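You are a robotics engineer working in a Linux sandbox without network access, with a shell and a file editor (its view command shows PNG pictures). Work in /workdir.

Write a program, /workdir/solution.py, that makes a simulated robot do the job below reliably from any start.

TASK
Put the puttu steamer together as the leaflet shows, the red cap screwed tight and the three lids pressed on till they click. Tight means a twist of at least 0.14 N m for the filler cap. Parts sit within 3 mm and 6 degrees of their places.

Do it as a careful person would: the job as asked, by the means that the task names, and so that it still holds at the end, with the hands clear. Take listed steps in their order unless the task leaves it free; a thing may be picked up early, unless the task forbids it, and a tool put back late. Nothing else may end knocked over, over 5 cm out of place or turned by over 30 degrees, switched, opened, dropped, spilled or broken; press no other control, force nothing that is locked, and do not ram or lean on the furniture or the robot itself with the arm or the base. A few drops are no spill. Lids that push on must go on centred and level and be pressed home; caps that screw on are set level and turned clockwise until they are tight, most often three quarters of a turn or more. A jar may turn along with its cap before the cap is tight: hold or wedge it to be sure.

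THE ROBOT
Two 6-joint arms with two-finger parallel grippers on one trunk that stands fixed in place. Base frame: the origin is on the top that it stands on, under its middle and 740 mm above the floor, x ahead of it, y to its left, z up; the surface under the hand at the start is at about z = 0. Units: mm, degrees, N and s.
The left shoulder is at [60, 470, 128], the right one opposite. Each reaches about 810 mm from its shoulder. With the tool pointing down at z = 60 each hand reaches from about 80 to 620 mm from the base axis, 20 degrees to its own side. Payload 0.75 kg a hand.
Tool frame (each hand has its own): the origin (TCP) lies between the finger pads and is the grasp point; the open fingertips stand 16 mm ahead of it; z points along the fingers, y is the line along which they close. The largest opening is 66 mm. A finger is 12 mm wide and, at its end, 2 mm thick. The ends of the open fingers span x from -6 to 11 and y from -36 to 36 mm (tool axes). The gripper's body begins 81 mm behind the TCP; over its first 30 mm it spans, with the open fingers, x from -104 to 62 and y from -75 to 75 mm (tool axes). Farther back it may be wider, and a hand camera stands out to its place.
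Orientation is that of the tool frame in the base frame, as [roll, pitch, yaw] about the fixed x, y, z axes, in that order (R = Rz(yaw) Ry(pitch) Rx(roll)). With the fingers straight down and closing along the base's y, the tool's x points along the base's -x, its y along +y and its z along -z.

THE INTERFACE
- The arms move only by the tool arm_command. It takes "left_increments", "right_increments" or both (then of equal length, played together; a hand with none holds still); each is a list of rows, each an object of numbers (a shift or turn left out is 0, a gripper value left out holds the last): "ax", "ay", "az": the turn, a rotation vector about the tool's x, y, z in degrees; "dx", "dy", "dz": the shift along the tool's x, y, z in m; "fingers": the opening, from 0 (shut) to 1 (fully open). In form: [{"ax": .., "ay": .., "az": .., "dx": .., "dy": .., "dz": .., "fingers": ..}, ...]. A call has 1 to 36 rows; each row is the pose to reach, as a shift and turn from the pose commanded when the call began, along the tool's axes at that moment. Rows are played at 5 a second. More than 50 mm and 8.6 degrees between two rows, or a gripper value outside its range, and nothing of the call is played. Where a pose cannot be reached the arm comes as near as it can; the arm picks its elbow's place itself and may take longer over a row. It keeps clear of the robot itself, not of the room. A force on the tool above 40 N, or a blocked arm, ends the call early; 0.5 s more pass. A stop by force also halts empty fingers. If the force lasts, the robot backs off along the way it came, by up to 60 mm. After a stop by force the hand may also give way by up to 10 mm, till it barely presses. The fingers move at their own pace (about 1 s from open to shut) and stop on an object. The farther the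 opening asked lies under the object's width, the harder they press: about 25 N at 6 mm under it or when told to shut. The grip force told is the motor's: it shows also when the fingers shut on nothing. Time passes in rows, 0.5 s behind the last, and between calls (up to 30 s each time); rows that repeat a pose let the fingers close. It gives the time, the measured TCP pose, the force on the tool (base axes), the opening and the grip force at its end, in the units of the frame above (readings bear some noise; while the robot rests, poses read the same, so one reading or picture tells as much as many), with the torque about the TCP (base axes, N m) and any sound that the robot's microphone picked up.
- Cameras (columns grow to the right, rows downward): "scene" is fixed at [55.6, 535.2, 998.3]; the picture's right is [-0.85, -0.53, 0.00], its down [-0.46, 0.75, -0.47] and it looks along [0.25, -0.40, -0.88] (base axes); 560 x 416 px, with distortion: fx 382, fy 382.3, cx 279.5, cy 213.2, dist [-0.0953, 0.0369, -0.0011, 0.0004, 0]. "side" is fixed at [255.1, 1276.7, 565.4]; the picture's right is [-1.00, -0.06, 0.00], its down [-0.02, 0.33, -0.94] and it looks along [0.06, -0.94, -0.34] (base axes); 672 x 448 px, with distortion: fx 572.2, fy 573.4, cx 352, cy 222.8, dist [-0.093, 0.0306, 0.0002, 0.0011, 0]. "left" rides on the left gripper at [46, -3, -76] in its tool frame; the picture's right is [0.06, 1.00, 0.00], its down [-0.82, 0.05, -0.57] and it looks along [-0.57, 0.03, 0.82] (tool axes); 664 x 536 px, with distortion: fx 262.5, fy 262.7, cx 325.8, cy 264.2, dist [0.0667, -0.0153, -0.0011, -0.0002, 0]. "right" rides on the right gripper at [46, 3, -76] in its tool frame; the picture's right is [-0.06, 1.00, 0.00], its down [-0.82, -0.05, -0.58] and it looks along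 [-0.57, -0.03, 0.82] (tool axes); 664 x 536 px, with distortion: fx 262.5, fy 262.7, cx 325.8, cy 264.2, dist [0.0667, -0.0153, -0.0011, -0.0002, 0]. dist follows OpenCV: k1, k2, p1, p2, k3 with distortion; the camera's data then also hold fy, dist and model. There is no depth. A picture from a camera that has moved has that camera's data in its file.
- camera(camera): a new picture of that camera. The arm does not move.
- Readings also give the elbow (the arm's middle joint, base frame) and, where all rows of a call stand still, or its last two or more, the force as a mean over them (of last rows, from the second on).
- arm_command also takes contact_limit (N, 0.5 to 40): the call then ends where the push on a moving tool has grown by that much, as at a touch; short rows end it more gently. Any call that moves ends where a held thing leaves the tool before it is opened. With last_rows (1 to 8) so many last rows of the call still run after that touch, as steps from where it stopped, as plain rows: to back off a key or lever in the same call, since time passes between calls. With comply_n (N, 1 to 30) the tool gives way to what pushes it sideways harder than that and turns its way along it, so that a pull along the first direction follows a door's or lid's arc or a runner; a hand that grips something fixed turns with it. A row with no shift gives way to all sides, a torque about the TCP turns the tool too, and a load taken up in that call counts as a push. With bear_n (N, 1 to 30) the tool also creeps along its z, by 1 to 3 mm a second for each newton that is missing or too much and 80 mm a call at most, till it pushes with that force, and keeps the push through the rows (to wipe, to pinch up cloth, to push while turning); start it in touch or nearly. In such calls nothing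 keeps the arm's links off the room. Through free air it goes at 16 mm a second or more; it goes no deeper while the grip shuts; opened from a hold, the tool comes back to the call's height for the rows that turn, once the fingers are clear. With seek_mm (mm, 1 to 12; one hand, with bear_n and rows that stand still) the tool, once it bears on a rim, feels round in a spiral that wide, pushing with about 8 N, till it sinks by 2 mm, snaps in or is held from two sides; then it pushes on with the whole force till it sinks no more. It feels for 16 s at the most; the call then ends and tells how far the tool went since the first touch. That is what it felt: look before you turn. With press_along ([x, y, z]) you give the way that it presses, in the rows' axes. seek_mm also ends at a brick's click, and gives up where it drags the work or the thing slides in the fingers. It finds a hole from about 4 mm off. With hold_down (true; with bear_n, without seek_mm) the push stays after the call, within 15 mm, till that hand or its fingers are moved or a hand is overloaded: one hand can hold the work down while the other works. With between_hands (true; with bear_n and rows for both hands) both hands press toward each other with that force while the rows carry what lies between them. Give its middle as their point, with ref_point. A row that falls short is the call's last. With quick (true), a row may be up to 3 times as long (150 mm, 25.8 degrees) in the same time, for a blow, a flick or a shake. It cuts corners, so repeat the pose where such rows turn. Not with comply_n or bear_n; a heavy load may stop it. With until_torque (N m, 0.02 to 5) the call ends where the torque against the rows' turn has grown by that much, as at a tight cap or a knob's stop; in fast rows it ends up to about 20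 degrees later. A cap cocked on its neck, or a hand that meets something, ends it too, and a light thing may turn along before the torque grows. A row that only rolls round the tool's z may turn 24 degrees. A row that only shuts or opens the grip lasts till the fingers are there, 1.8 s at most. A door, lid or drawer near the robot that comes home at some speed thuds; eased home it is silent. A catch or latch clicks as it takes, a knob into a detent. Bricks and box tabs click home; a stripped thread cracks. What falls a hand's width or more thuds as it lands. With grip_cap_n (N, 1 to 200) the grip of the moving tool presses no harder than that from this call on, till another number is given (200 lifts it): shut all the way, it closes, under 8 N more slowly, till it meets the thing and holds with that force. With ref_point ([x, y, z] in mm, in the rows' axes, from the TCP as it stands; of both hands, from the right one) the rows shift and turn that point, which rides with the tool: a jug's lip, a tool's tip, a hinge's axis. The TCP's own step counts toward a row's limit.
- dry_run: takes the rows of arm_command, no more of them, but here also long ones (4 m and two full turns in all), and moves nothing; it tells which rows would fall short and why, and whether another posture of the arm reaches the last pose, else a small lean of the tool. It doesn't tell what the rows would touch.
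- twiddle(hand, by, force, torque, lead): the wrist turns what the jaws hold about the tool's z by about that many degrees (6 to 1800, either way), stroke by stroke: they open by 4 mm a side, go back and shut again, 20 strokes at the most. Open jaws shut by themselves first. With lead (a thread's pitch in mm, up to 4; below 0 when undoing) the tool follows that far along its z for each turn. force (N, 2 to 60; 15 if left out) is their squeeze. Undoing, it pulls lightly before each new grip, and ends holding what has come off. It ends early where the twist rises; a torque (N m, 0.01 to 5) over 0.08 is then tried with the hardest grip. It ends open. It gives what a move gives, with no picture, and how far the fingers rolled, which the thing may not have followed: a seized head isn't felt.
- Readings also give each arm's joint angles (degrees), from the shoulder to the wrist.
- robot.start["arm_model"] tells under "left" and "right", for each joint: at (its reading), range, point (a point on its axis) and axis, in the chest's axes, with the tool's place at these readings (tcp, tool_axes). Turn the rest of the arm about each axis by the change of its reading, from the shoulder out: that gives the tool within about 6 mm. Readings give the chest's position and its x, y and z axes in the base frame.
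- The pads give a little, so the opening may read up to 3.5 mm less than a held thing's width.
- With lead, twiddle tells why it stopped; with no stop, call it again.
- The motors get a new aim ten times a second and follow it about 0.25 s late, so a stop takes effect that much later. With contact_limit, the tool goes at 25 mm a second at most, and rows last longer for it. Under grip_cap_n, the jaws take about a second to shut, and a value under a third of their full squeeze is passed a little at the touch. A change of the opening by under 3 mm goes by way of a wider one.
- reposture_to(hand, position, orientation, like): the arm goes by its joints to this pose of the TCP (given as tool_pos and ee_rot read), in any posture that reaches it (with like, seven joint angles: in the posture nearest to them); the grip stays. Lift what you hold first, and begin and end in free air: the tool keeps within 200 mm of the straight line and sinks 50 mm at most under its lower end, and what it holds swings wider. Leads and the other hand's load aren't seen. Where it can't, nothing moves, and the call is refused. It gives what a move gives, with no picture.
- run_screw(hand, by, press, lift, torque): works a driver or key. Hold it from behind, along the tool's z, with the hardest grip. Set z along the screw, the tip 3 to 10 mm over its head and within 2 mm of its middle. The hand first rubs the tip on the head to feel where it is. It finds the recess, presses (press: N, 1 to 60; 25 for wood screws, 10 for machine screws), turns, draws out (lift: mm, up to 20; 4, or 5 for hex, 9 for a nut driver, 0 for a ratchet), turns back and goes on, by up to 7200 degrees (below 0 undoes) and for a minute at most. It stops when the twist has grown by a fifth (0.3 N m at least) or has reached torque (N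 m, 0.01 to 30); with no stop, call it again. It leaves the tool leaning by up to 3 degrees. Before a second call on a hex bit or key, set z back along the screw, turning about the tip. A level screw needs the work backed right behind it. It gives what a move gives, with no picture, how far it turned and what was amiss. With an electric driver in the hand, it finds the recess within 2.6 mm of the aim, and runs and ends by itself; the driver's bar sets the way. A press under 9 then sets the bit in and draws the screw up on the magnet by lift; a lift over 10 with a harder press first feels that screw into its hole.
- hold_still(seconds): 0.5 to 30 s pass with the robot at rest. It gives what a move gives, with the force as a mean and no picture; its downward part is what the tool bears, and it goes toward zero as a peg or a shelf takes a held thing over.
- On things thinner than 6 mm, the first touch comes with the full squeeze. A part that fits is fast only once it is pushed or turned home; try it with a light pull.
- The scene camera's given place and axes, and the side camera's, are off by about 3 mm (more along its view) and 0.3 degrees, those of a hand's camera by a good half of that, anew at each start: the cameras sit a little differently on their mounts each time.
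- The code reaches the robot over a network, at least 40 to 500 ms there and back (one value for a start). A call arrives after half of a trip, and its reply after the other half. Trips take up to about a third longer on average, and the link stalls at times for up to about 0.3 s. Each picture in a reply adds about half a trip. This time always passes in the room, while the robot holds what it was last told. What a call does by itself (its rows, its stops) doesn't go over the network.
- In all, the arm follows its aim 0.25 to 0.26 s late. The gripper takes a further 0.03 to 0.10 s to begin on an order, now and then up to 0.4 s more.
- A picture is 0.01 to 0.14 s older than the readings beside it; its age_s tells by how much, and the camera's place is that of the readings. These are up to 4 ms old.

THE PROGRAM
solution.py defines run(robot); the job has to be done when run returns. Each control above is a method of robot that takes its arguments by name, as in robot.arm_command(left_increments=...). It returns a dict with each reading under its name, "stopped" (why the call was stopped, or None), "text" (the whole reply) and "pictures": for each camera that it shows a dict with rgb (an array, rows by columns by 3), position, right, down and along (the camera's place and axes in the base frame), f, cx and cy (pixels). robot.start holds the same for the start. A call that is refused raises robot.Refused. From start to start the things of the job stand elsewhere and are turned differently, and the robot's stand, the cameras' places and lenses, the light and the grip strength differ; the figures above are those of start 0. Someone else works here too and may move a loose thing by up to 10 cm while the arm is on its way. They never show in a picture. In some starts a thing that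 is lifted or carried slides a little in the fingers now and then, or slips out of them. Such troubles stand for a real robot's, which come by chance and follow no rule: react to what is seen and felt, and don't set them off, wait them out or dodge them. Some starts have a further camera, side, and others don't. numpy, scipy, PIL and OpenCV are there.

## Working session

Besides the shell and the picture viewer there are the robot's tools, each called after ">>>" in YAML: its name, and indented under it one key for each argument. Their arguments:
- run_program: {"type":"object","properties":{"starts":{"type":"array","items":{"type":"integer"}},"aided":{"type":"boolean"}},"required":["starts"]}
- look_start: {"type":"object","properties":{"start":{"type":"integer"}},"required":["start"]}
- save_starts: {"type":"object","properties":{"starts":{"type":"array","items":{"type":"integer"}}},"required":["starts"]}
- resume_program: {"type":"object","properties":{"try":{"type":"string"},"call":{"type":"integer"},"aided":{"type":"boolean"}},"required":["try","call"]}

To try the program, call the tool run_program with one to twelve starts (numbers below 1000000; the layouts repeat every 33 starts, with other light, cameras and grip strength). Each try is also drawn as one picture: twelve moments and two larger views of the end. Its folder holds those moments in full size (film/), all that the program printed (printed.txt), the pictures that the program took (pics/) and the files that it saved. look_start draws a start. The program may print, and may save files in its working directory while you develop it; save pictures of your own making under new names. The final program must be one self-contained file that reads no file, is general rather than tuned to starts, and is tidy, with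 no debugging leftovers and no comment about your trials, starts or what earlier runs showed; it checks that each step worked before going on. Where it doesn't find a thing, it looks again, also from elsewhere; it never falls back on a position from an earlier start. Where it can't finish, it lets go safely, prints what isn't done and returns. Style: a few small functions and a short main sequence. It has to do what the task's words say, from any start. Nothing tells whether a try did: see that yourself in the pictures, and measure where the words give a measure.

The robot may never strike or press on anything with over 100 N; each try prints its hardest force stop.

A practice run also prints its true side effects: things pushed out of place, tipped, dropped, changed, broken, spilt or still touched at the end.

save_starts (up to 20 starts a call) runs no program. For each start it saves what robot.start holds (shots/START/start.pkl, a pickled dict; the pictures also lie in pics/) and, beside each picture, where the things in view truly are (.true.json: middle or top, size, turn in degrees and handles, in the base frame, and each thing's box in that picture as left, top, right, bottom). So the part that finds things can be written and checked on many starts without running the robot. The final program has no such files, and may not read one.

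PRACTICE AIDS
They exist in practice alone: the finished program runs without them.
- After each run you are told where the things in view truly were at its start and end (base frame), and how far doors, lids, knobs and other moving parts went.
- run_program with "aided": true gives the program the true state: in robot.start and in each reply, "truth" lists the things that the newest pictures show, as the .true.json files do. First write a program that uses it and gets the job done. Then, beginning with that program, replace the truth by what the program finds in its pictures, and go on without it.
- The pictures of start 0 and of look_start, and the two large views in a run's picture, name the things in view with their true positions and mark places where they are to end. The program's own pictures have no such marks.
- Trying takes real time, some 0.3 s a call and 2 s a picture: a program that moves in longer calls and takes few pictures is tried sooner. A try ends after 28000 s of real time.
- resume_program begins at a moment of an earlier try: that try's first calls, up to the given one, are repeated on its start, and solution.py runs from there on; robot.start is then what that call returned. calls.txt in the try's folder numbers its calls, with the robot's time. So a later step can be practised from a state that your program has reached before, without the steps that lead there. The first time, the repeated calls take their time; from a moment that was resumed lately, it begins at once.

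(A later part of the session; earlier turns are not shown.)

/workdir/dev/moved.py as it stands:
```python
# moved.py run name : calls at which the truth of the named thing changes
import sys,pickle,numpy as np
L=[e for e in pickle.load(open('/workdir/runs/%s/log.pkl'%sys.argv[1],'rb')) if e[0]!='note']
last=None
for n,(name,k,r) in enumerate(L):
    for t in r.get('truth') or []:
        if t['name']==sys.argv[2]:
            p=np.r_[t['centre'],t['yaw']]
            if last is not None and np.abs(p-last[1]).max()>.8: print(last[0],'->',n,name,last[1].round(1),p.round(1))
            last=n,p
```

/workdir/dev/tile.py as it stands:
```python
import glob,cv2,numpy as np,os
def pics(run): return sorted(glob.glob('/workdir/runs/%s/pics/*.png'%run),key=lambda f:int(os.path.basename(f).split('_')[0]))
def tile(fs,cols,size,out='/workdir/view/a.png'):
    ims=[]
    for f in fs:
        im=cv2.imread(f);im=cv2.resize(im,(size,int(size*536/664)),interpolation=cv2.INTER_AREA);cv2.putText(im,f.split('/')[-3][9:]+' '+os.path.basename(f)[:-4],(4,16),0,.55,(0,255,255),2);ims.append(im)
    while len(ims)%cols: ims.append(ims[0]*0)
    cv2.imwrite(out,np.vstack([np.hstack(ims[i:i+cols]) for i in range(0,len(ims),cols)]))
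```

>>> run_program:
  starts: [143,144,145,146,147,148,149,150,151,152,153,154]

```text
start 143: the program ran to its end; ended at 1187 s after 536 calls; force stops 0; side effects: none; picture: runs/025_start143/film.png
truly, at the start (base frame, mm): puttu steamer middle [317.0, -96.0, 50.0], turned -94.0 degrees; puttu tube middle [611.0, 192.0, 28.0], turned -31.0 degrees; stemmed sieve middle [139.0, -338.0, 44.0], turned -31.0 degrees; coir grip middle [243.0, 376.0, 27.0], turned -85.0 degrees; puttu tube middle [403.0, 120.0, 75.0], turned -17.0 degrees; stemmed sieve middle [256.0, -320.0, 56.0], turned 169.0 degrees; coir grip middle [426.0, 305.0, 32.0], turned 95.0 degrees; puttu tube middle [173.0, 172.0, 75.0], turned 152.0 degrees; stemmed sieve middle [444.0, -573.0, 44.0], turned 154.0 degrees; coir grip middle [238.0, 283.0, 32.0], turned -173.0 degrees; filler cap middle [366.0, -573.0, 10.0], turned 124.0 degrees; vented lid middle [283.0, -471.0, 28.0], turned 122.0 degrees; vented lid middle [113.0, -225.0, 16.0], turned 53.0 degrees; vented lid middle [410.0, -483.0, 28.0], turned 156.0 degrees; tube board middle [320.0, 208.0, 6.0], turned -91.0 degrees; sieve board middle [322.0, -395.0, 6.0], turned -90.0 degrees
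truly, at the end (base frame, mm): puttu steamer middle [317.0, -98.0, 50.0], turned -93.0 degrees; puttu tube middle [368.0, -101.0, 145.0], turned -29.0 degrees; stemmed sieve middle [288.0, -142.0, 144.0], turned -71.0 degrees; coir grip middle [368.0, -100.0, 138.0], turned 100.0 degrees; puttu tube middle [294.0, -52.0, 145.0], turned -39.0 degrees; stemmed sieve middle [368.0, -101.0, 144.0], turned -124.0 degrees; coir grip middle [288.0, -142.0, 138.0], turned 70.0 degrees; puttu tube middle [288.0, -142.0, 145.0], turned 129.0 degrees; stemmed sieve middle [293.0, -52.0, 144.0], turned -138.0 degrees; coir grip middle [295.0, -52.0, 138.0], turned 74.0 degrees; filler cap middle [317.0, -98.0, 92.0], turned -155.0 degrees; vented lid middle [288.0, -142.0, 211.0], turned 179.0 degrees; vented lid middle [368.0, -101.0, 211.0], turned 100.0 degrees; vented lid middle [294.0, -52.0, 211.0], turned -155.0 degrees; sieve board middle [322.0, -395.0, 6.0], turned -90.0 degrees; tube board middle [320.0, 208.0, 6.0], turned -91.0 degrees
The steamer is put together.

start 144: the program ran to its end; ended at 1236 s after 582 calls; force stops 0; side effects: none; picture: runs/025_start144/film.png
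truly, at the start (base frame, mm): puttu steamer middle [400.0, -75.0, 50.0], turned -86.0 degrees; puttu tube middle [363.0, 119.0, 75.0], turned 174.0 degrees; stemmed sieve middle [176.0, -248.0, 44.0], turned 7.0 degrees; coir grip middle [417.0, 418.0, 20.0], turned -33.0 degrees; puttu tube middle [295.0, 310.0, 75.0], turned -78.0 degrees; stemmed sieve middle [499.0, -411.0, 56.0], turned -69.0 degrees; coir grip middle [216.0, 251.0, 32.0], turned 6.0 degrees; puttu tube middle [668.0, 247.0, 28.0], turned -97.0 degrees; stemmed sieve middle [277.0, -418.0, 56.0], turned 87.0 degrees; coir grip middle [270.0, 129.0, 32.0], turned 60.0 degrees; filler cap middle [183.0, -118.0, 10.0], turned 7.0 degrees; vented lid middle [326.0, -501.0, 28.0], turned -10.0 degrees; vented lid middle [539.0, -495.0, 24.0], turned 152.0 degrees; vented lid middle [226.0, -343.0, 28.0], turned 172.0 degrees; tube board middle [361.0, 230.0, 6.0], turned -87.0 degrees; sieve board middle [372.0, -395.0, 6.0], turned -90.0 degrees
truly, at the end (base frame, mm): puttu steamer middle [400.0, -76.0, 50.0], turned -87.0 degrees; puttu tube middle [377.0, -123.0, 145.0], turned 165.0 degrees; stemmed sieve middle [451.0, -74.0, 144.0], turned 70.0 degrees; coir grip middle [372.0, -33.0, 138.0], turned -122.0 degrees; puttu tube middle [452.0, -74.0, 145.0], turned -8.0 degrees; stemmed sieve middle [372.0, -33.0, 144.0], turned -26.0 degrees; coir grip middle [451.0, -74.0, 138.0], turned -34.0 degrees; puttu tube middle [372.0, -33.0, 145.0], turned -88.0 degrees; stemmed sieve middle [377.0, -123.0, 144.0], turned -164.0 degrees; coir grip middle [377.0, -123.0, 138.0], turned 33.0 degrees; filler cap middle [400.0, -76.0, 92.0], turned -24.0 degrees; vented lid middle [452.0,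 -74.0, 211.0], turned 17.0 degrees; vented lid middle [372.0, -33.0, 211.0], turned -155.0 degrees; vented lid middle [377.0, -123.0, 211.0], turned 64.0 degrees; sieve board middle [372.0, -395.0, 6.0], turned -90.0 degrees; tube board middle [362.0, 230.0, 6.0], turned -87.0 degrees
Looking again: the lid is not where it was
The steamer is put together.

start 145: the program ran to its end; ended at 1116 s after 590 calls; force stops 0; side effects: none; picture: runs/025_start145/film.png
truly, at the start (base frame, mm): puttu steamer middle [372.0, 55.0, 50.0], turned -90.0 degrees; puttu tube middle [353.0, 286.0, 75.0], turned 179.0 degrees; stemmed sieve middle [411.0, -333.0, 56.0], turned 153.0 degrees; coir grip middle [268.0, 297.0, 32.0], turned -63.0 degrees; puttu tube middle [494.0, 532.0, 63.0], turned 100.0 degrees; stemmed sieve middle [591.0, -285.0, 13.0], turned -91.0 degrees; coir grip middle [552.0, 308.0, 27.0], turned 91.0 degrees; puttu tube middle [225.0, 127.0, 63.0], turned 104.0 degrees; stemmed sieve middle [319.0, -210.0, 56.0], turned 142.0 degrees; coir grip middle [234.0, 393.0, 32.0], turned 171.0 degrees; filler cap middle [393.0, -252.0, 22.0], turned 162.0 degrees; vented lid middle [176.0, -6.0, 16.0], turned 164.0 degrees; vented lid middle [400.0, -434.0, 21.0], turned -15.0 degrees; vented lid middle [179.0, -321.0, 16.0], turned -45.0 degrees; tube board middle [372.0, 355.0, 6.0], turned -90.0 degrees; sieve board middle [361.0, -261.0, 6.0], turned -89.0 degrees
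truly, at the end (base frame, mm): puttu steamer middle [368.0, 59.0, 50.0], turned -91.0 degrees; puttu tube middle [341.0, 14.0, 145.0], turned 148.0 degrees; coir grip middle [420.0, 58.0, 138.0], turned -144.0 degrees; puttu tube middle [419.0, 58.0, 145.0], turned 39.0 degrees; stemmed sieve middle [340.0, 14.0, 144.0], turned 144.0 degrees; coir grip middle [341.0, 14.0, 138.0], turned 31.0 degrees; puttu tube middle [343.0, 104.0, 145.0], turned 115.0 degrees; stemmed sieve middle [419.0, 57.0, 144.0], turned -137.0 degrees; coir grip middle [343.0, 104.0, 138.0], turned 141.0 degrees; vented lid middle [343.0, 104.0, 211.0], turned -167.0 degrees; vented lid middle [419.0, 58.0, 211.0], turned 139.0 degrees; vented lid middle [341.0, 14.0, 211.0], turned 83.0 degrees; tube board middle [372.0, 355.0, 6.0], turned -90.0 degrees; sieve board middle [361.0, -261.0, 6.0], turned -89.0 degrees
The steamer is put together.

start 146: the program ran to its end; ended at 1244 s after 601 calls; force stops 0; side effects: none; picture: runs/025_start146/film.png
truly, at the start (base frame, mm): puttu steamer middle [344.0, 55.0, 50.0], turned -88.0 degrees; puttu tube middle [552.0, 653.0, 28.0], turned -5.0 degrees; stemmed sieve middle [509.0, 3.0, 44.0], turned 2.0 degrees; coir grip middle [407.0, 511.0, 29.0], turned -29.0 degrees; puttu tube middle [94.0, 335.0, 28.0], turned -88.0 degrees; stemmed sieve middle [188.0, -67.0, 44.0], turned 133.0 degrees; coir grip middle [275.0, 453.0, 32.0], turned -38.0 degrees; puttu tube middle [320.0, 257.0, 75.0], turned -47.0 degrees; stemmed sieve middle [173.0, -192.0, 44.0], turned -126.0 degrees; coir grip middle [174.0, 76.0, 20.0], turned 85.0 degrees; filler cap middle [176.0, -277.0, 10.0], turned -117.0 degrees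; vented lid middle [480.0, -298.0, 28.0], turned 28.0 degrees; vented lid middle [371.0, -419.0, 16.0], turned -5.0 degrees; vented lid middle [384.0, -291.0, 28.0], turned 108.0 degrees; tube board middle [372.0, 355.0, 6.0], turned -90.0 degrees; sieve board middle [372.0, -245.0, 6.0], turned -90.0 degrees
truly, at the end (base frame, mm): puttu steamer middle [344.0, 56.0, 50.0], turned -88.0 degrees; puttu tube middle [395.0, 57.0, 145.0], turned -112.0 degrees; stemmed sieve middle [319.0, 9.0, 144.0], turned 18.0 degrees; coir grip middle [395.0, 58.0, 138.0], turned -147.0 degrees; puttu tube middle [316.0, 100.0, 145.0], turned 1.0 degrees; stemmed sieve middle [317.0, 100.0, 144.0], turned 153.0 degrees; coir grip middle [316.0, 100.0, 138.0], turned -95.0 degrees; puttu tube middle [319.0, 10.0, 145.0], turned -65.0 degrees; stemmed sieve middle [395.0, 57.0, 144.0], turned -92.0 degrees; coir grip middle [320.0, 9.0, 138.0], turned 68.0 degrees; filler cap middle [344.0, 56.0, 92.0], turned 117.0 degrees; vented lid middle [395.0, 57.0, 211.0], turned -51.0 degrees; vented lid middle [319.0, 10.0, 211.0], turned 16.0 degrees; vented lid middle [316.0, 100.0, 211.0], turned 31.0 degrees; tube board middle [372.0, 355.0, 6.0], turned -90.0 degrees; sieve board middle [372.0, -245.0, 6.0], turned -90.0 degrees
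Looking again: the lid is not where it was
The steamer is put together.

start 147: the program ran to its end; ended at 1471 s after 676 calls; force stops 0; side effects: none; picture: runs/025_start147/film.png
truly, at the start (base frame, mm): puttu steamer middle [268.0, 85.0, 50.0], turned 4.0 degrees; puttu tube middle [405.0, 459.0, 75.0], turned 33.0 degrees; stemmed sieve middle [138.0, -346.0, 13.0], turned 86.0 degrees; coir grip middle [285.0, 483.0, 32.0], turned -169.0 degrees; puttu tube middle [234.0, 248.0, 75.0], turned 110.0 degrees; stemmed sieve middle [341.0, -447.0, 44.0], turned -46.0 degrees; coir grip middle [386.0, 367.0, 32.0], turned 2.0 degrees; puttu tube middle [362.0, 259.0, 75.0], turned 17.0 degrees; stemmed sieve middle [613.0, -235.0, 13.0], turned -83.0 degrees; coir grip middle [487.0, 180.0, 20.0], turned 173.0 degrees; filler cap middle [183.0, -61.0, 10.0], turned 146.0 degrees; vented lid middle [350.0, -353.0, 28.0], turned 139.0 degrees; vented lid middle [174.0, -176.0, 16.0], turned -115.0 degrees; vented lid middle [485.0, -381.0, 28.0], turned -46.0 degrees; tube board middle [372.0, 355.0, 6.0], turned -90.0 degrees; sieve board middle [369.0, -272.0, 6.0], turned -89.0 degrees
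truly, at the end (base frame, mm): puttu steamer middle [195.0, 111.0, 50.0], turned 3.0 degrees; puttu tube middle [151.0, 83.0, 145.0], turned -45.0 degrees; stemmed sieve middle [151.0, 83.0, 144.0], turned 97.0 degrees; coir grip middle [192.0, 164.0, 138.0], turned 116.0 degrees; puttu tube middle [192.0, 163.0, 145.0], turned 96.0 degrees; stemmed sieve middle [191.0, 162.0, 144.0], turned 18.0 degrees; coir grip middle [153.0, 83.0, 138.0], turned -113.0 degrees; puttu tube middle [241.0, 88.0, 145.0], turned -19.0 degrees; stemmed sieve middle [241.0, 87.0, 144.0], turned 47.0 degrees; coir grip middle [241.0, 88.0, 138.0], turned -152.0 degrees; filler cap middle [195.0, 111.0, 92.0], turned 153.0 degrees; vented lid middle [241.0, 88.0, 211.0], turned 125.0 degrees; vented lid middle [192.0, 163.0, 211.0], turned -129.0 degrees; vented lid middle [151.0, 83.0, 211.0], turned 29.0 degrees; tube board middle [372.0, 355.0, 6.0], turned -90.0 degrees; sieve board middle [369.0, -272.0, 6.0], turned -89.0 degrees
Looking again: the pot is not where it was
The steamer is put together.

start 148: the program ran to its end; ended at 1031 s after 534 calls; force stops 0; side effects: none; picture: runs/025_start148/film.png
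truly, at the start (base frame, mm): puttu steamer middle [372.0, 5.0, 50.0], turned -90.0 degrees; puttu tube middle [231.0, 342.0, 75.0], turned -105.0 degrees; stemmed sieve middle [520.0, -356.0, 56.0], turned 178.0 degrees; coir grip middle [235.0, 465.0, 27.0], turned 103.0 degrees; puttu tube middle [495.0, 285.0, 75.0], turned -40.0 degrees; stemmed sieve middle [473.0, -264.0, 56.0], turned -70.0 degrees; coir grip middle [452.0, 190.0, 32.0], turned 80.0 degrees; puttu tube middle [68.0, 263.0, 28.0], turned -120.0 degrees; stemmed sieve middle [425.0, -170.0, 56.0], turned 176.0 degrees; coir grip middle [423.0, 495.0, 20.0], turned -127.0 degrees; filler cap middle [221.0, -399.0, 22.0], turned 72.0 degrees; vented lid middle [209.0, -204.0, 28.0], turned 38.0 degrees; vented lid middle [376.0, -351.0, 28.0], turned 177.0 degrees; vented lid middle [348.0, -461.0, 22.0], turned 0.0 degrees; tube board middle [372.0, 305.0, 6.0], turned -90.0 degrees; sieve board middle [364.0, -293.0, 6.0], turned -87.0 degrees
truly, at the end (base frame, mm): puttu steamer middle [374.0, 16.0, 50.0], turned -96.0 degrees; puttu tube middle [426.0, 10.0, 145.0], turned 148.0 degrees; stemmed sieve middle [353.0, 63.0, 144.0], turned -160.0 degrees; coir grip middle [425.0, 10.0, 138.0], turned -90.0 degrees; puttu tube middle [343.0, -26.0, 145.0], turned -76.0 degrees; stemmed sieve middle [344.0, -26.0, 144.0], turned -38.0 degrees; coir grip middle [343.0, -25.0, 138.0], turned 115.0 degrees; puttu tube middle [353.0, 64.0, 145.0], turned 131.0 degrees; stemmed sieve middle [425.0, 10.0, 144.0], turned -138.0 degrees; coir grip middle [352.0, 65.0, 138.0], turned 157.0 degrees; filler cap middle [374.0, 16.0, 92.0], turned -134.0 degrees; vented lid middle [353.0, 64.0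, 211.0], turned 53.0 degrees; vented lid middle [343.0, -26.0, 211.0], turned -160.0 degrees; vented lid middle [426.0, 10.0, 211.0], turned 116.0 degrees; sieve board middle [364.0, -293.0, 6.0], turned -87.0 degrees; tube board middle [372.0, 305.0, 6.0], turned -90.0 degrees
Looking again: the lid is not where it was
The steamer is put together.

start 149: the program ran to its end; ended at 1193 s after 616 calls; force stops 0; side effects: none; picture: runs/025_start149/film.png
truly, at the start (base frame, mm): puttu steamer middle [421.0, 48.0, 50.0], turned -90.0 degrees; puttu tube middle [358.0, 532.0, 63.0], turned -38.0 degrees; stemmed sieve middle [602.0, -329.0, 13.0], turned -139.0 degrees; coir grip middle [415.0, 358.0, 32.0], turned -6.0 degrees; puttu tube middle [452.0, 530.0, 63.0], turned 124.0 degrees; stemmed sieve middle [136.0, -172.0, 13.0], turned 85.0 degrees; coir grip middle [225.0, 328.0, 32.0], turned -94.0 degrees; puttu tube middle [53.0, 112.0, 28.0], turned -32.0 degrees; stemmed sieve middle [612.0, -231.0, 13.0], turned -138.0 degrees; coir grip middle [167.0, 36.0, 20.0], turned 112.0 degrees; filler cap middle [471.0, -387.0, 22.0], turned 169.0 degrees; vented lid middle [260.0, -378.0, 28.0], turned -31.0 degrees; vented lid middle [366.0, -426.0, 16.0], turned 153.0 degrees; vented lid middle [416.0, -248.0, 28.0], turned 106.0 degrees; tube board middle [353.0, 345.0, 6.0], turned -90.0 degrees; sieve board middle [372.0, -245.0, 6.0], turned -90.0 degrees
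truly, at the end (base frame, mm): puttu steamer middle [416.0, 51.0, 50.0], turned -93.0 degrees; puttu tube middle [467.0, 48.0, 145.0], turned -112.0 degrees; stemmed sieve middle [467.0, 48.0, 144.0], turned 163.0 degrees; coir grip middle [388.0, 7.0, 138.0], turned -48.0 degrees; puttu tube middle [387.0, 8.0, 145.0], turned 64.0 degrees; stemmed sieve middle [392.0, 98.0, 144.0], turned 151.0 degrees; coir grip middle [392.0, 98.0, 138.0], turned 159.0 degrees; puttu tube middle [392.0, 98.0, 145.0], turned 14.0 degrees; stemmed sieve middle [387.0, 7.0, 144.0], turned -45.0 degrees; coir grip middle [468.0, 48.0, 138.0], turned 165.0 degrees; filler cap middle [416.0, 51.0, 92.0], turned -119.0 degrees; vented lid middle [392.0, 98.0, 211.0], turned 100.0 degrees; vented lid middle [387.0, 8.0, 211.0], turned -89.0 degrees; vented lid middle [467.0, 48.0, 211.0], turned 23.0 degrees; tube board middle [353.0, 345.0, 6.0], turned -90.0 degrees; sieve board middle [372.0, -245.0, 6.0], turned -90.0 degrees
The steamer is put together.

start 150: the program ran to its end; ended at 1278 s after 646 calls; force stops 0; side effects: none; picture: runs/025_start150/film.png
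truly, at the start (base frame, mm): puttu steamer middle [343.0, -89.0, 50.0], turned -173.0 degrees; puttu tube middle [409.0, 477.0, 28.0], turned -180.0 degrees; stemmed sieve middle [212.0, -192.0, 14.0], turned -10.0 degrees; coir grip middle [546.0, 206.0, 27.0], turned 149.0 degrees; puttu tube middle [283.0, 190.0, 75.0], turned -96.0 degrees; stemmed sieve middle [258.0, -517.0, 56.0], turned -78.0 degrees; coir grip middle [258.0, 326.0, 32.0], turned -116.0 degrees; puttu tube middle [395.0, 102.0, 75.0], turned -5.0 degrees; stemmed sieve middle [469.0, -406.0, 56.0], turned -48.0 degrees; coir grip middle [286.0, 90.0, 32.0], turned -2.0 degrees; filler cap middle [333.0, -315.0, 22.0], turned -41.0 degrees; vented lid middle [479.0, -257.0, 28.0], turned -77.0 degrees; vented lid middle [315.0, -430.0, 28.0], turned 167.0 degrees; vented lid middle [441.0, -586.0, 16.0], turned 115.0 degrees; tube board middle [372.0, 205.0, 6.0], turned -90.0 degrees; sieve board middle [372.0, -395.0, 6.0], turned -90.0 degrees
truly, at the end (base frame, mm): puttu steamer middle [341.0, -92.0, 50.0], turned -173.0 degrees; puttu tube middle [383.0, -60.0, 145.0], turned -19.0 degrees; stemmed sieve middle [348.0, -144.0, 144.0], turned -70.0 degrees; coir grip middle [293.0, -71.0, 138.0], turned 103.0 degrees; puttu tube middle [294.0, -72.0, 145.0], turned -107.0 degrees; stemmed sieve middle [294.0, -72.0, 144.0], turned -7.0 degrees; coir grip middle [383.0, -60.0, 138.0], turned -58.0 degrees; puttu tube middle [348.0, -144.0, 145.0], turned -17.0 degrees; stemmed sieve middle [382.0, -61.0, 144.0], turned -13.0 degrees; coir grip middle [347.0, -144.0, 138.0], turned -18.0 degrees; filler cap middle [341.0, -92.0, 92.0], turned -4.0 degrees; vented lid middle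 [294.0, -72.0, 211.0], turned -49.0 degrees; vented lid middle [348.0, -144.0, 211.0], turned -140.0 degrees; vented lid middle [383.0, -60.0, 211.0], turned -177.0 degrees; sieve board middle [372.0, -395.0, 6.0], turned -90.0 degrees; tube board middle [372.0, 205.0, 6.0], turned -90.0 degrees
Looking again: a part has slipped from the fingers
Looking again: the lid is not where it was
The steamer is put together.

start 151: the program ran to its end; ended at 946 s after 515 calls; force stops 0; side effects: none; picture: runs/025_start151/film.png
truly, at the start (base frame, mm): puttu steamer middle [372.0, -45.0, 50.0], turned -90.0 degrees; puttu tube middle [508.0, 253.0, 75.0], turned 39.0 degrees; stemmed sieve middle [192.0, -317.0, 44.0], turned 40.0 degrees; coir grip middle [197.0, 280.0, 27.0], turned -61.0 degrees; puttu tube middle [234.0, 369.0, 75.0], turned -163.0 degrees; stemmed sieve middle [269.0, -417.0, 56.0], turned -176.0 degrees; coir grip middle [351.0, 387.0, 32.0], turned 145.0 degrees; puttu tube middle [358.0, 257.0, 75.0], turned -39.0 degrees; stemmed sieve middle [337.0, -414.0, 56.0], turned -21.0 degrees; coir grip middle [172.0, 79.0, 20.0], turned -138.0 degrees; filler cap middle [515.0, -297.0, 22.0], turned -98.0 degrees; vented lid middle [199.0, -235.0, 23.0], turned -65.0 degrees; vented lid middle [439.0, -337.0, 28.0], turned 167.0 degrees; vented lid middle [221.0, -147.0, 16.0], turned 90.0 degrees; tube board middle [373.0, 264.0, 6.0], turned -90.0 degrees; sieve board middle [372.0, -345.0, 6.0], turned -90.0 degrees
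truly, at the end (base frame, mm): puttu steamer middle [369.0, -48.0, 50.0], turned -90.0 degrees; puttu tube middle [342.0, -93.0, 145.0], turned -11.0 degrees; coir grip middle [421.0, -48.0, 138.0], turned 42.0 degrees; puttu tube middle [343.0, -2.0, 145.0], turned -122.0 degrees; stemmed sieve middle [420.0, -49.0, 144.0], turned 128.0 degrees; coir grip middle [343.0, -3.0, 138.0], turned 67.0 degrees; puttu tube middle [421.0, -48.0, 145.0], turned -60.0 degrees; stemmed sieve middle [342.0, -3.0, 144.0], turned -39.0 degrees; coir grip middle [343.0, -93.0, 138.0], turned -174.0 degrees; filler cap middle [369.0, -48.0, 92.0], turned -101.0 degrees; vented lid middle [342.0, -93.0, 211.0], turned -171.0 degrees; vented lid middle [343.0, -2.0, 211.0], turned -154.0 degrees; vented lid middle [421.0, -48.0, 211.0], turned 60.0 degrees; sieve board middle [372.0, -345.0, 6.0], turned -90.0 degrees; tube board middle [373.0, 264.0, 6.0], turned -90.0 degrees
The steamer is put together.

start 152: the program ran to its end; ended at 1237 s after 573 calls; force stops 0; side effects: none; picture: runs/025_start152/film.png
truly, at the start (base frame, mm): puttu steamer middle [372.0, 5.0, 50.0], turned -90.0 degrees; puttu tube middle [461.0, 245.0, 75.0], turned -177.0 degrees; stemmed sieve middle [322.0, -328.0, 56.0], turned 3.0 degrees; coir grip middle [447.0, 497.0, 20.0], turned 61.0 degrees; puttu tube middle [325.0, 344.0, 75.0], turned -171.0 degrees; stemmed sieve middle [395.0, -393.0, 56.0], turned -172.0 degrees; coir grip middle [171.0, 140.0, 20.0], turned -54.0 degrees; puttu tube middle [58.0, 282.0, 28.0], turned -98.0 degrees; stemmed sieve middle [445.0, -171.0, 56.0], turned -57.0 degrees; coir grip middle [185.0, 45.0, 20.0], turned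 -109.0 degrees; filler cap middle [418.0, -326.0, 22.0], turned 31.0 degrees; vented lid middle [486.0, -462.0, 22.0], turned 88.0 degrees; vented lid middle [186.0, -273.0, 16.0], turned -10.0 degrees; vented lid middle [320.0, -204.0, 28.0], turned 21.0 degrees; tube board middle [359.0, 299.0, 6.0], turned -89.0 degrees; sieve board middle [372.0, -295.0, 6.0], turned -90.0 degrees
truly, at the end (base frame, mm): puttu steamer middle [366.0, 14.0, 50.0], turned -95.0 degrees; puttu tube middle [336.0, -29.0, 145.0], turned 147.0 degrees; stemmed sieve middle [335.0, -28.0, 144.0], turned 16.0 degrees; coir grip middle [418.0, 9.0, 138.0], turned -33.0 degrees; puttu tube middle [418.0, 9.0, 145.0], turned 152.0 degrees; stemmed sieve middle [417.0, 9.0, 144.0], turned 120.0 degrees; coir grip middle [343.0, 62.0, 138.0], turned -10.0 degrees; puttu tube middle [343.0, 61.0, 145.0], turned 113.0 degrees; stemmed sieve middle [343.0, 61.0, 144.0], turned -65.0 degrees; coir grip middle [335.0, -28.0, 138.0], turned -135.0 degrees; filler cap middle [366.0, 14.0, 92.0], turned 81.0 degrees; vented lid middle [418.0, 9.0, 211.0], turned 34.0 degrees; vented lid middle [336.0, -29.0, 211.0], turned -128.0 degrees; vented lid middle [343.0, 61.0, 211.0], turned 6.0 degrees; tube board middle [359.0, 299.0, 6.0], turned -89.0 degrees; sieve board middle [372.0, -295.0, 6.0], turned -90.0 degrees
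Looking again: the lid is not where it was
The steamer is put together.

start 153: the program ran to its end; ended at 1023 s after 505 calls; force stops 0; side effects: none; picture: runs/025_start153/film.png
truly, at the start (base frame, mm): puttu steamer middle [352.0, -35.0, 50.0], turned -89.0 degrees; puttu tube middle [498.0, 396.0, 75.0], turned 154.0 degrees; stemmed sieve middle [352.0, -454.0, 56.0], turned 75.0 degrees; coir grip middle [337.0, 357.0, 32.0], turned -178.0 degrees; puttu tube middle [490.0, 276.0, 75.0], turned -105.0 degrees; stemmed sieve middle [445.0, -298.0, 56.0], turned -115.0 degrees; coir grip middle [226.0, 319.0, 32.0], turned -6.0 degrees; puttu tube middle [408.0, 156.0, 75.0], turned -165.0 degrees; stemmed sieve middle [393.0, -529.0, 44.0], turned 104.0 degrees; coir grip middle [184.0, 149.0, 27.0], turned -56.0 degrees; filler cap middle [181.0, -126.0, 10.0], turned -166.0 degrees; vented lid middle [173.0, -48.0, 16.0], turned 55.0 degrees; vented lid middle [255.0, -414.0, 28.0], turned -98.0 degrees; vented lid middle [188.0, -305.0, 23.0], turned 98.0 degrees; tube board middle [360.0, 279.0, 6.0], turned -92.0 degrees; sieve board middle [360.0, -351.0, 6.0], turned -95.0 degrees
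truly, at the end (base frame, mm): puttu steamer middle [348.0, -39.0, 50.0], turned -90.0 degrees; puttu tube middle [322.0, 7.0, 145.0], turned 106.0 degrees; stemmed sieve middle [321.0, -84.0, 144.0], turned 130.0 degrees; coir grip middle [399.0, -39.0, 138.0], turned 41.0 degrees; puttu tube middle [321.0, -84.0, 145.0], turned -156.0 degrees; stemmed sieve middle [322.0, 7.0, 144.0], turned -73.0 degrees; coir grip middle [322.0, 7.0, 138.0], turned 94.0 degrees; puttu tube middle [400.0, -39.0, 145.0], turned 174.0 degrees; stemmed sieve middle [399.0, -39.0, 144.0], turned 150.0 degrees; coir grip middle [321.0, -84.0, 138.0], turned -114.0 degrees; filler cap middle [348.0, -39.0, 92.0], turned 169.0 degrees; vented lid middle [400.0, -39.0, 211.0], turned 38.0 degrees; vented lid middle [321.0, -84.0, 211.0], turned 60.0 degrees; vented lid middle [322.0, 7.0, 211.0], turned -34.0 degrees; sieve board middle [360.0, -351.0, 6.0], turned -95.0 degrees; tube board middle [360.0, 279.0, 6.0], turned -92.0 degrees
The steamer is put together.

start 154: the program ran to its end; ended at 942 s after 507 calls; force stops 0; side effects: none; picture: runs/025_start154/film.png
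truly, at the start (base frame, mm): puttu steamer middle [238.0, 49.0, 50.0], turned -177.0 degrees; puttu tube middle [90.0, 241.0, 27.0], turned 95.0 degrees; stemmed sieve middle [193.0, -308.0, 44.0], turned 3.0 degrees; coir grip middle [392.0, 318.0, 32.0], turned 65.0 degrees; puttu tube middle [403.0, 457.0, 75.0], turned 131.0 degrees; stemmed sieve middle [449.0, -116.0, 56.0], turned -150.0 degrees; coir grip middle [420.0, 220.0, 32.0], turned 140.0 degrees; puttu tube middle [285.0, 534.0, 63.0], turned 162.0 degrees; stemmed sieve middle [272.0, -185.0, 56.0], turned 144.0 degrees; coir grip middle [231.0, 342.0, 32.0], turned -114.0 degrees; filler cap middle [514.0, -255.0, 22.0], turned 23.0 degrees; vented lid middle [168.0, -138.0, 16.0], turned -132.0 degrees; vented lid middle [541.0, -375.0, 23.0], turned 135.0 degrees; vented lid middle [390.0, -399.0, 25.0], turned -71.0 degrees; tube board middle [372.0, 355.0, 6.0], turned -90.0 degrees; sieve board middle [372.0, -245.0, 6.0], turned -90.0 degrees
truly, at the end (base frame, mm): puttu steamer middle [237.0, 49.0, 50.0], turned -177.0 degrees; puttu tube middle [190.0, 72.0, 145.0], turned 149.0 degrees; stemmed sieve middle [240.0, -4.0, 144.0], turned -86.0 degrees; coir grip middle [191.0, 72.0, 138.0], turned 39.0 degrees; puttu tube middle [240.0, -3.0, 145.0], turned 64.0 degrees; stemmed sieve middle [191.0, 73.0, 144.0], turned -115.0 degrees; coir grip middle [239.0, -3.0, 138.0], turned 83.0 degrees; puttu tube middle [281.0, 77.0, 145.0], turned 76.0 degrees; stemmed sieve middle [281.0, 77.0, 144.0], turned -104.0 degrees; coir grip middle [282.0, 77.0, 138.0], turned 149.0 degrees; filler cap middle [237.0, 49.0, 92.0], turned 37.0 degrees; vented lid middle [190.0, 72.0, 211.0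], turned -128.0 degrees; vented lid middle [281.0, 77.0, 211.0], turned -151.0 degrees; vented lid middle [240.0, -3.0, 211.0], turned 48.0 degrees; tube board middle [372.0, 355.0, 6.0], turned -90.0 degrees; sieve board middle [372.0, -245.0, 6.0], turned -90.0 degrees
The steamer is put together.
```

```bash
cd /workdir && cd dev && python3 moved.py 024_start139 'puttu steamer' | tail -2; python3 - <<'EOF'
from tile import *
a=pics('025_start145');b=pics('025_start151');c=pics('025_start147')
tile(a[-22:-19]+a[-19:-1:2][:9],6,280)
tile(b[-22:-19]+b[-19:-1:2][:9],6,280,'/workdir/view/b.png')
tile([c[k] for k in (6,7,26,27,28,29,30,31)],4,400,'/workdir/view/c.png')
EOF
```

```text
115 -> 116 arm_command [380. -50.  50. -96.] [380. -49.  50. -96.]
130 -> 131 arm_command [380. -49.  50. -96.] [377. -53.  50. -98.]
```

View /workdir/view/a.png

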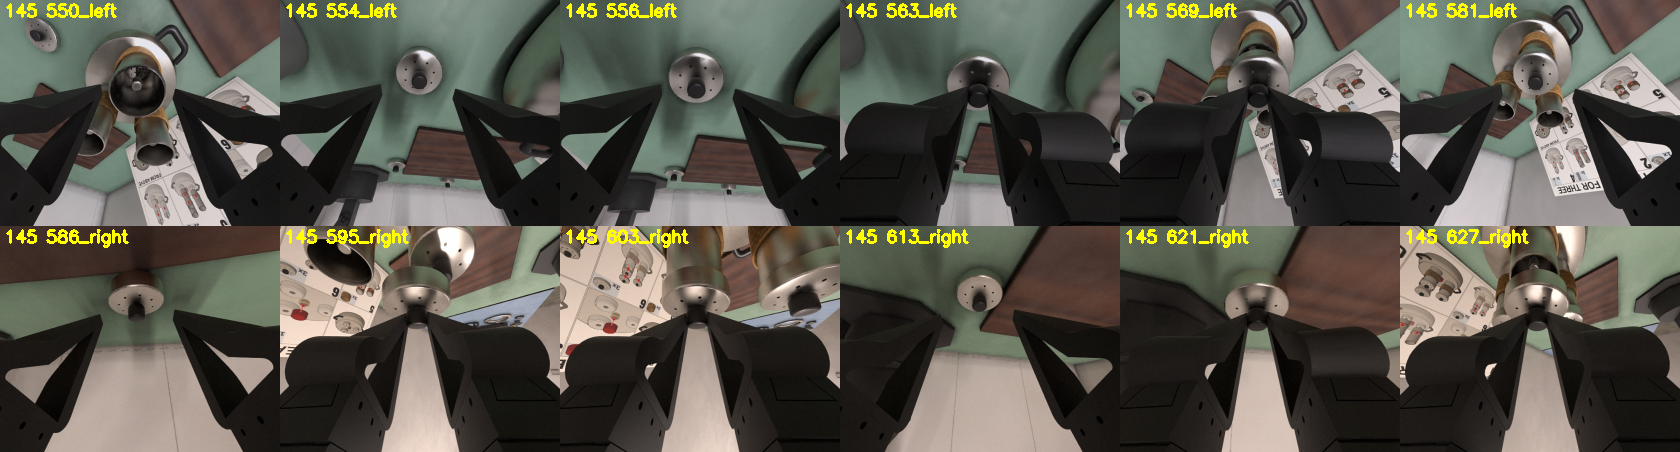

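View /workdir/view/b.png

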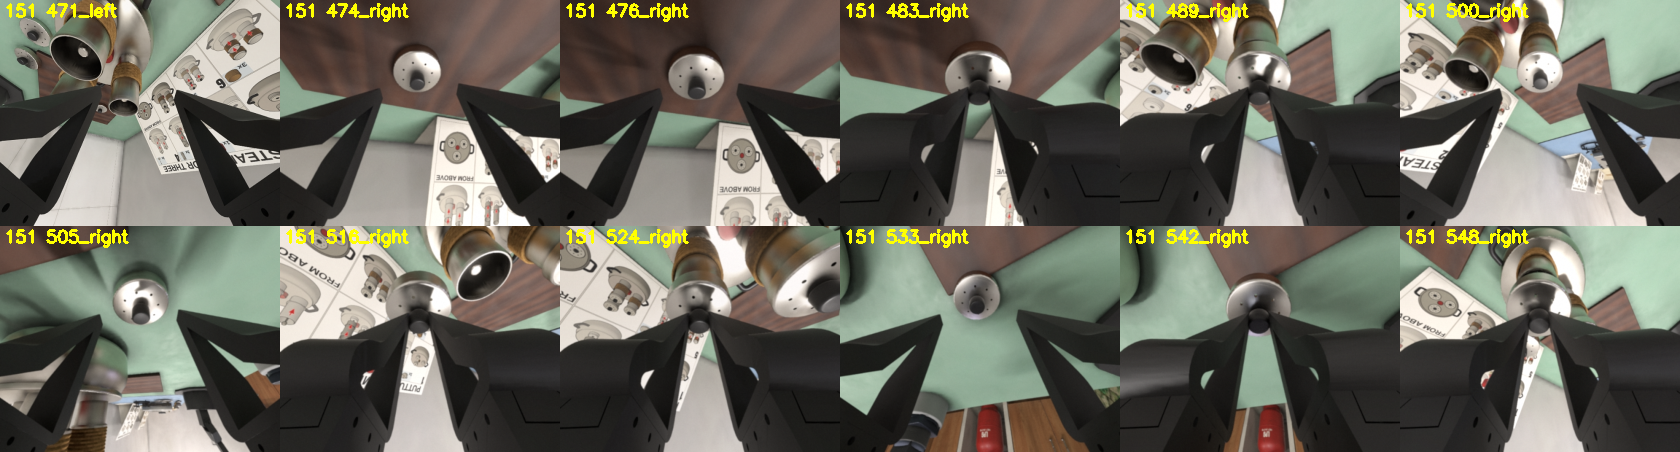

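View /workdir/view/c.png

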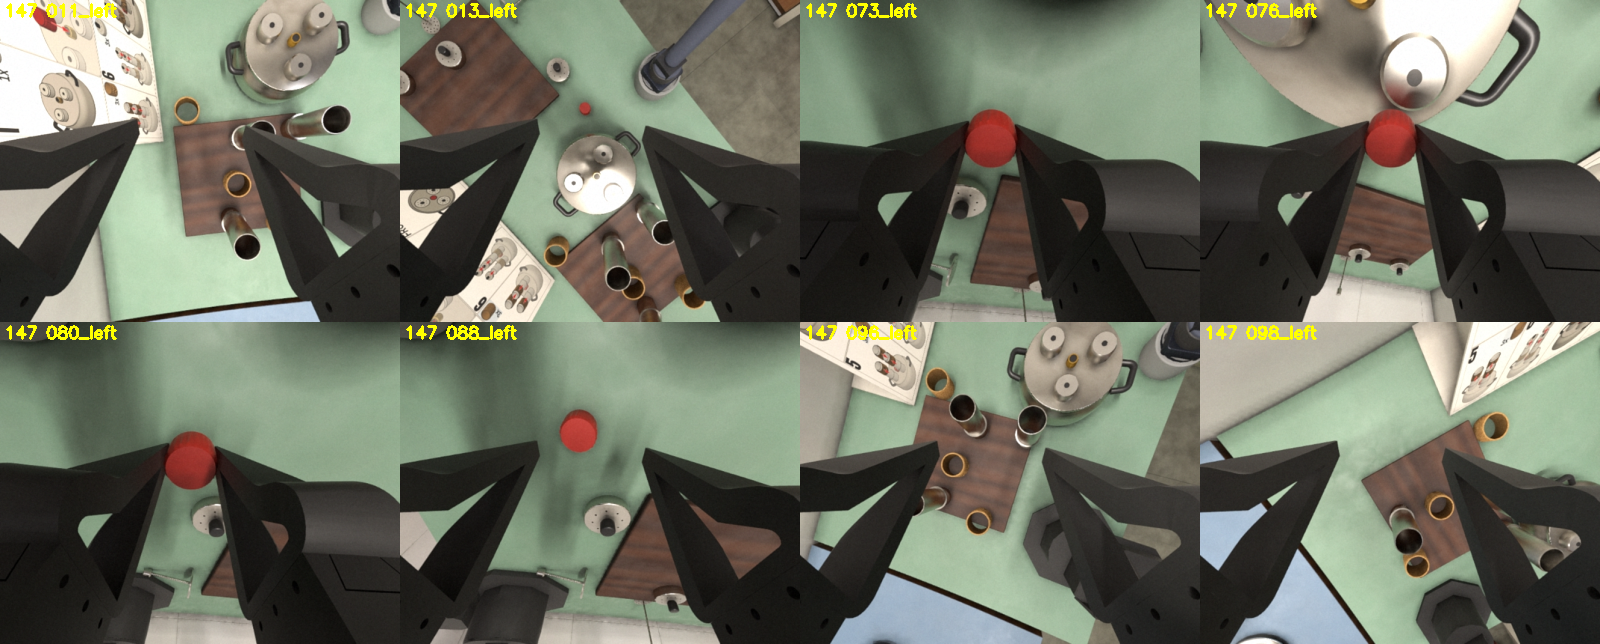

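```bash
cd /workdir && cmp solution.py runs/025_start154/solution.py && cmp solution.py runs/023_start122/solution.py && echo same && cd dev && python3 - <<'EOF'
from tile import *
a=pics('025_start145')
tile(a[-70:-22:4],4,400)
EOF
```

```text
same
```

View /workdir/view/a.png

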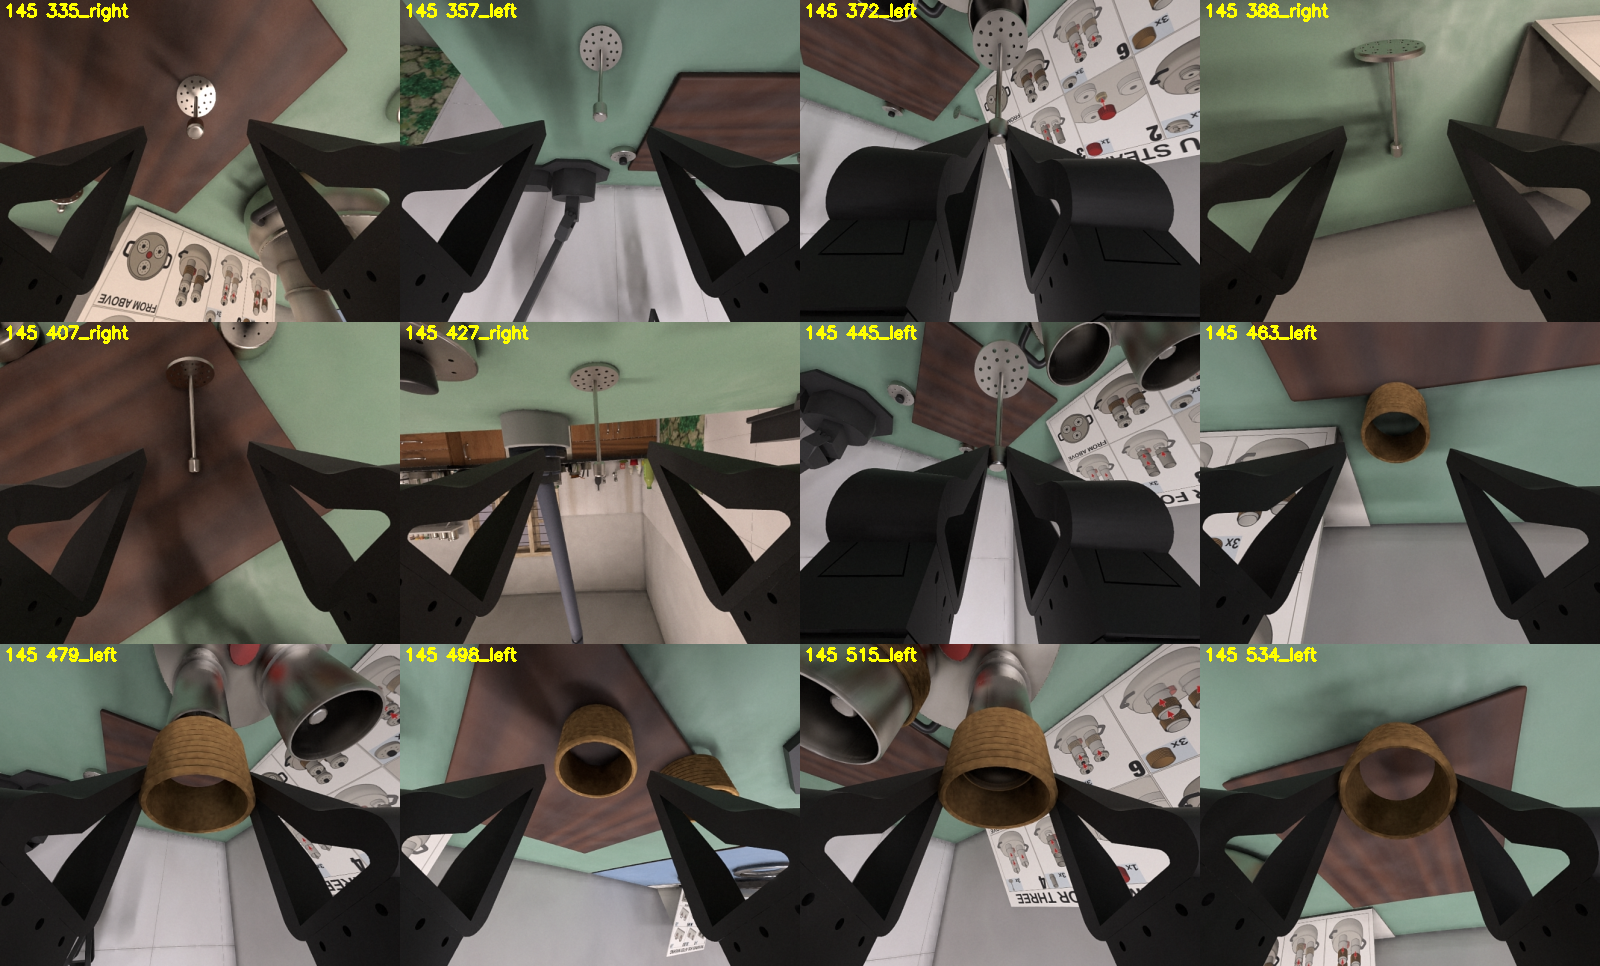

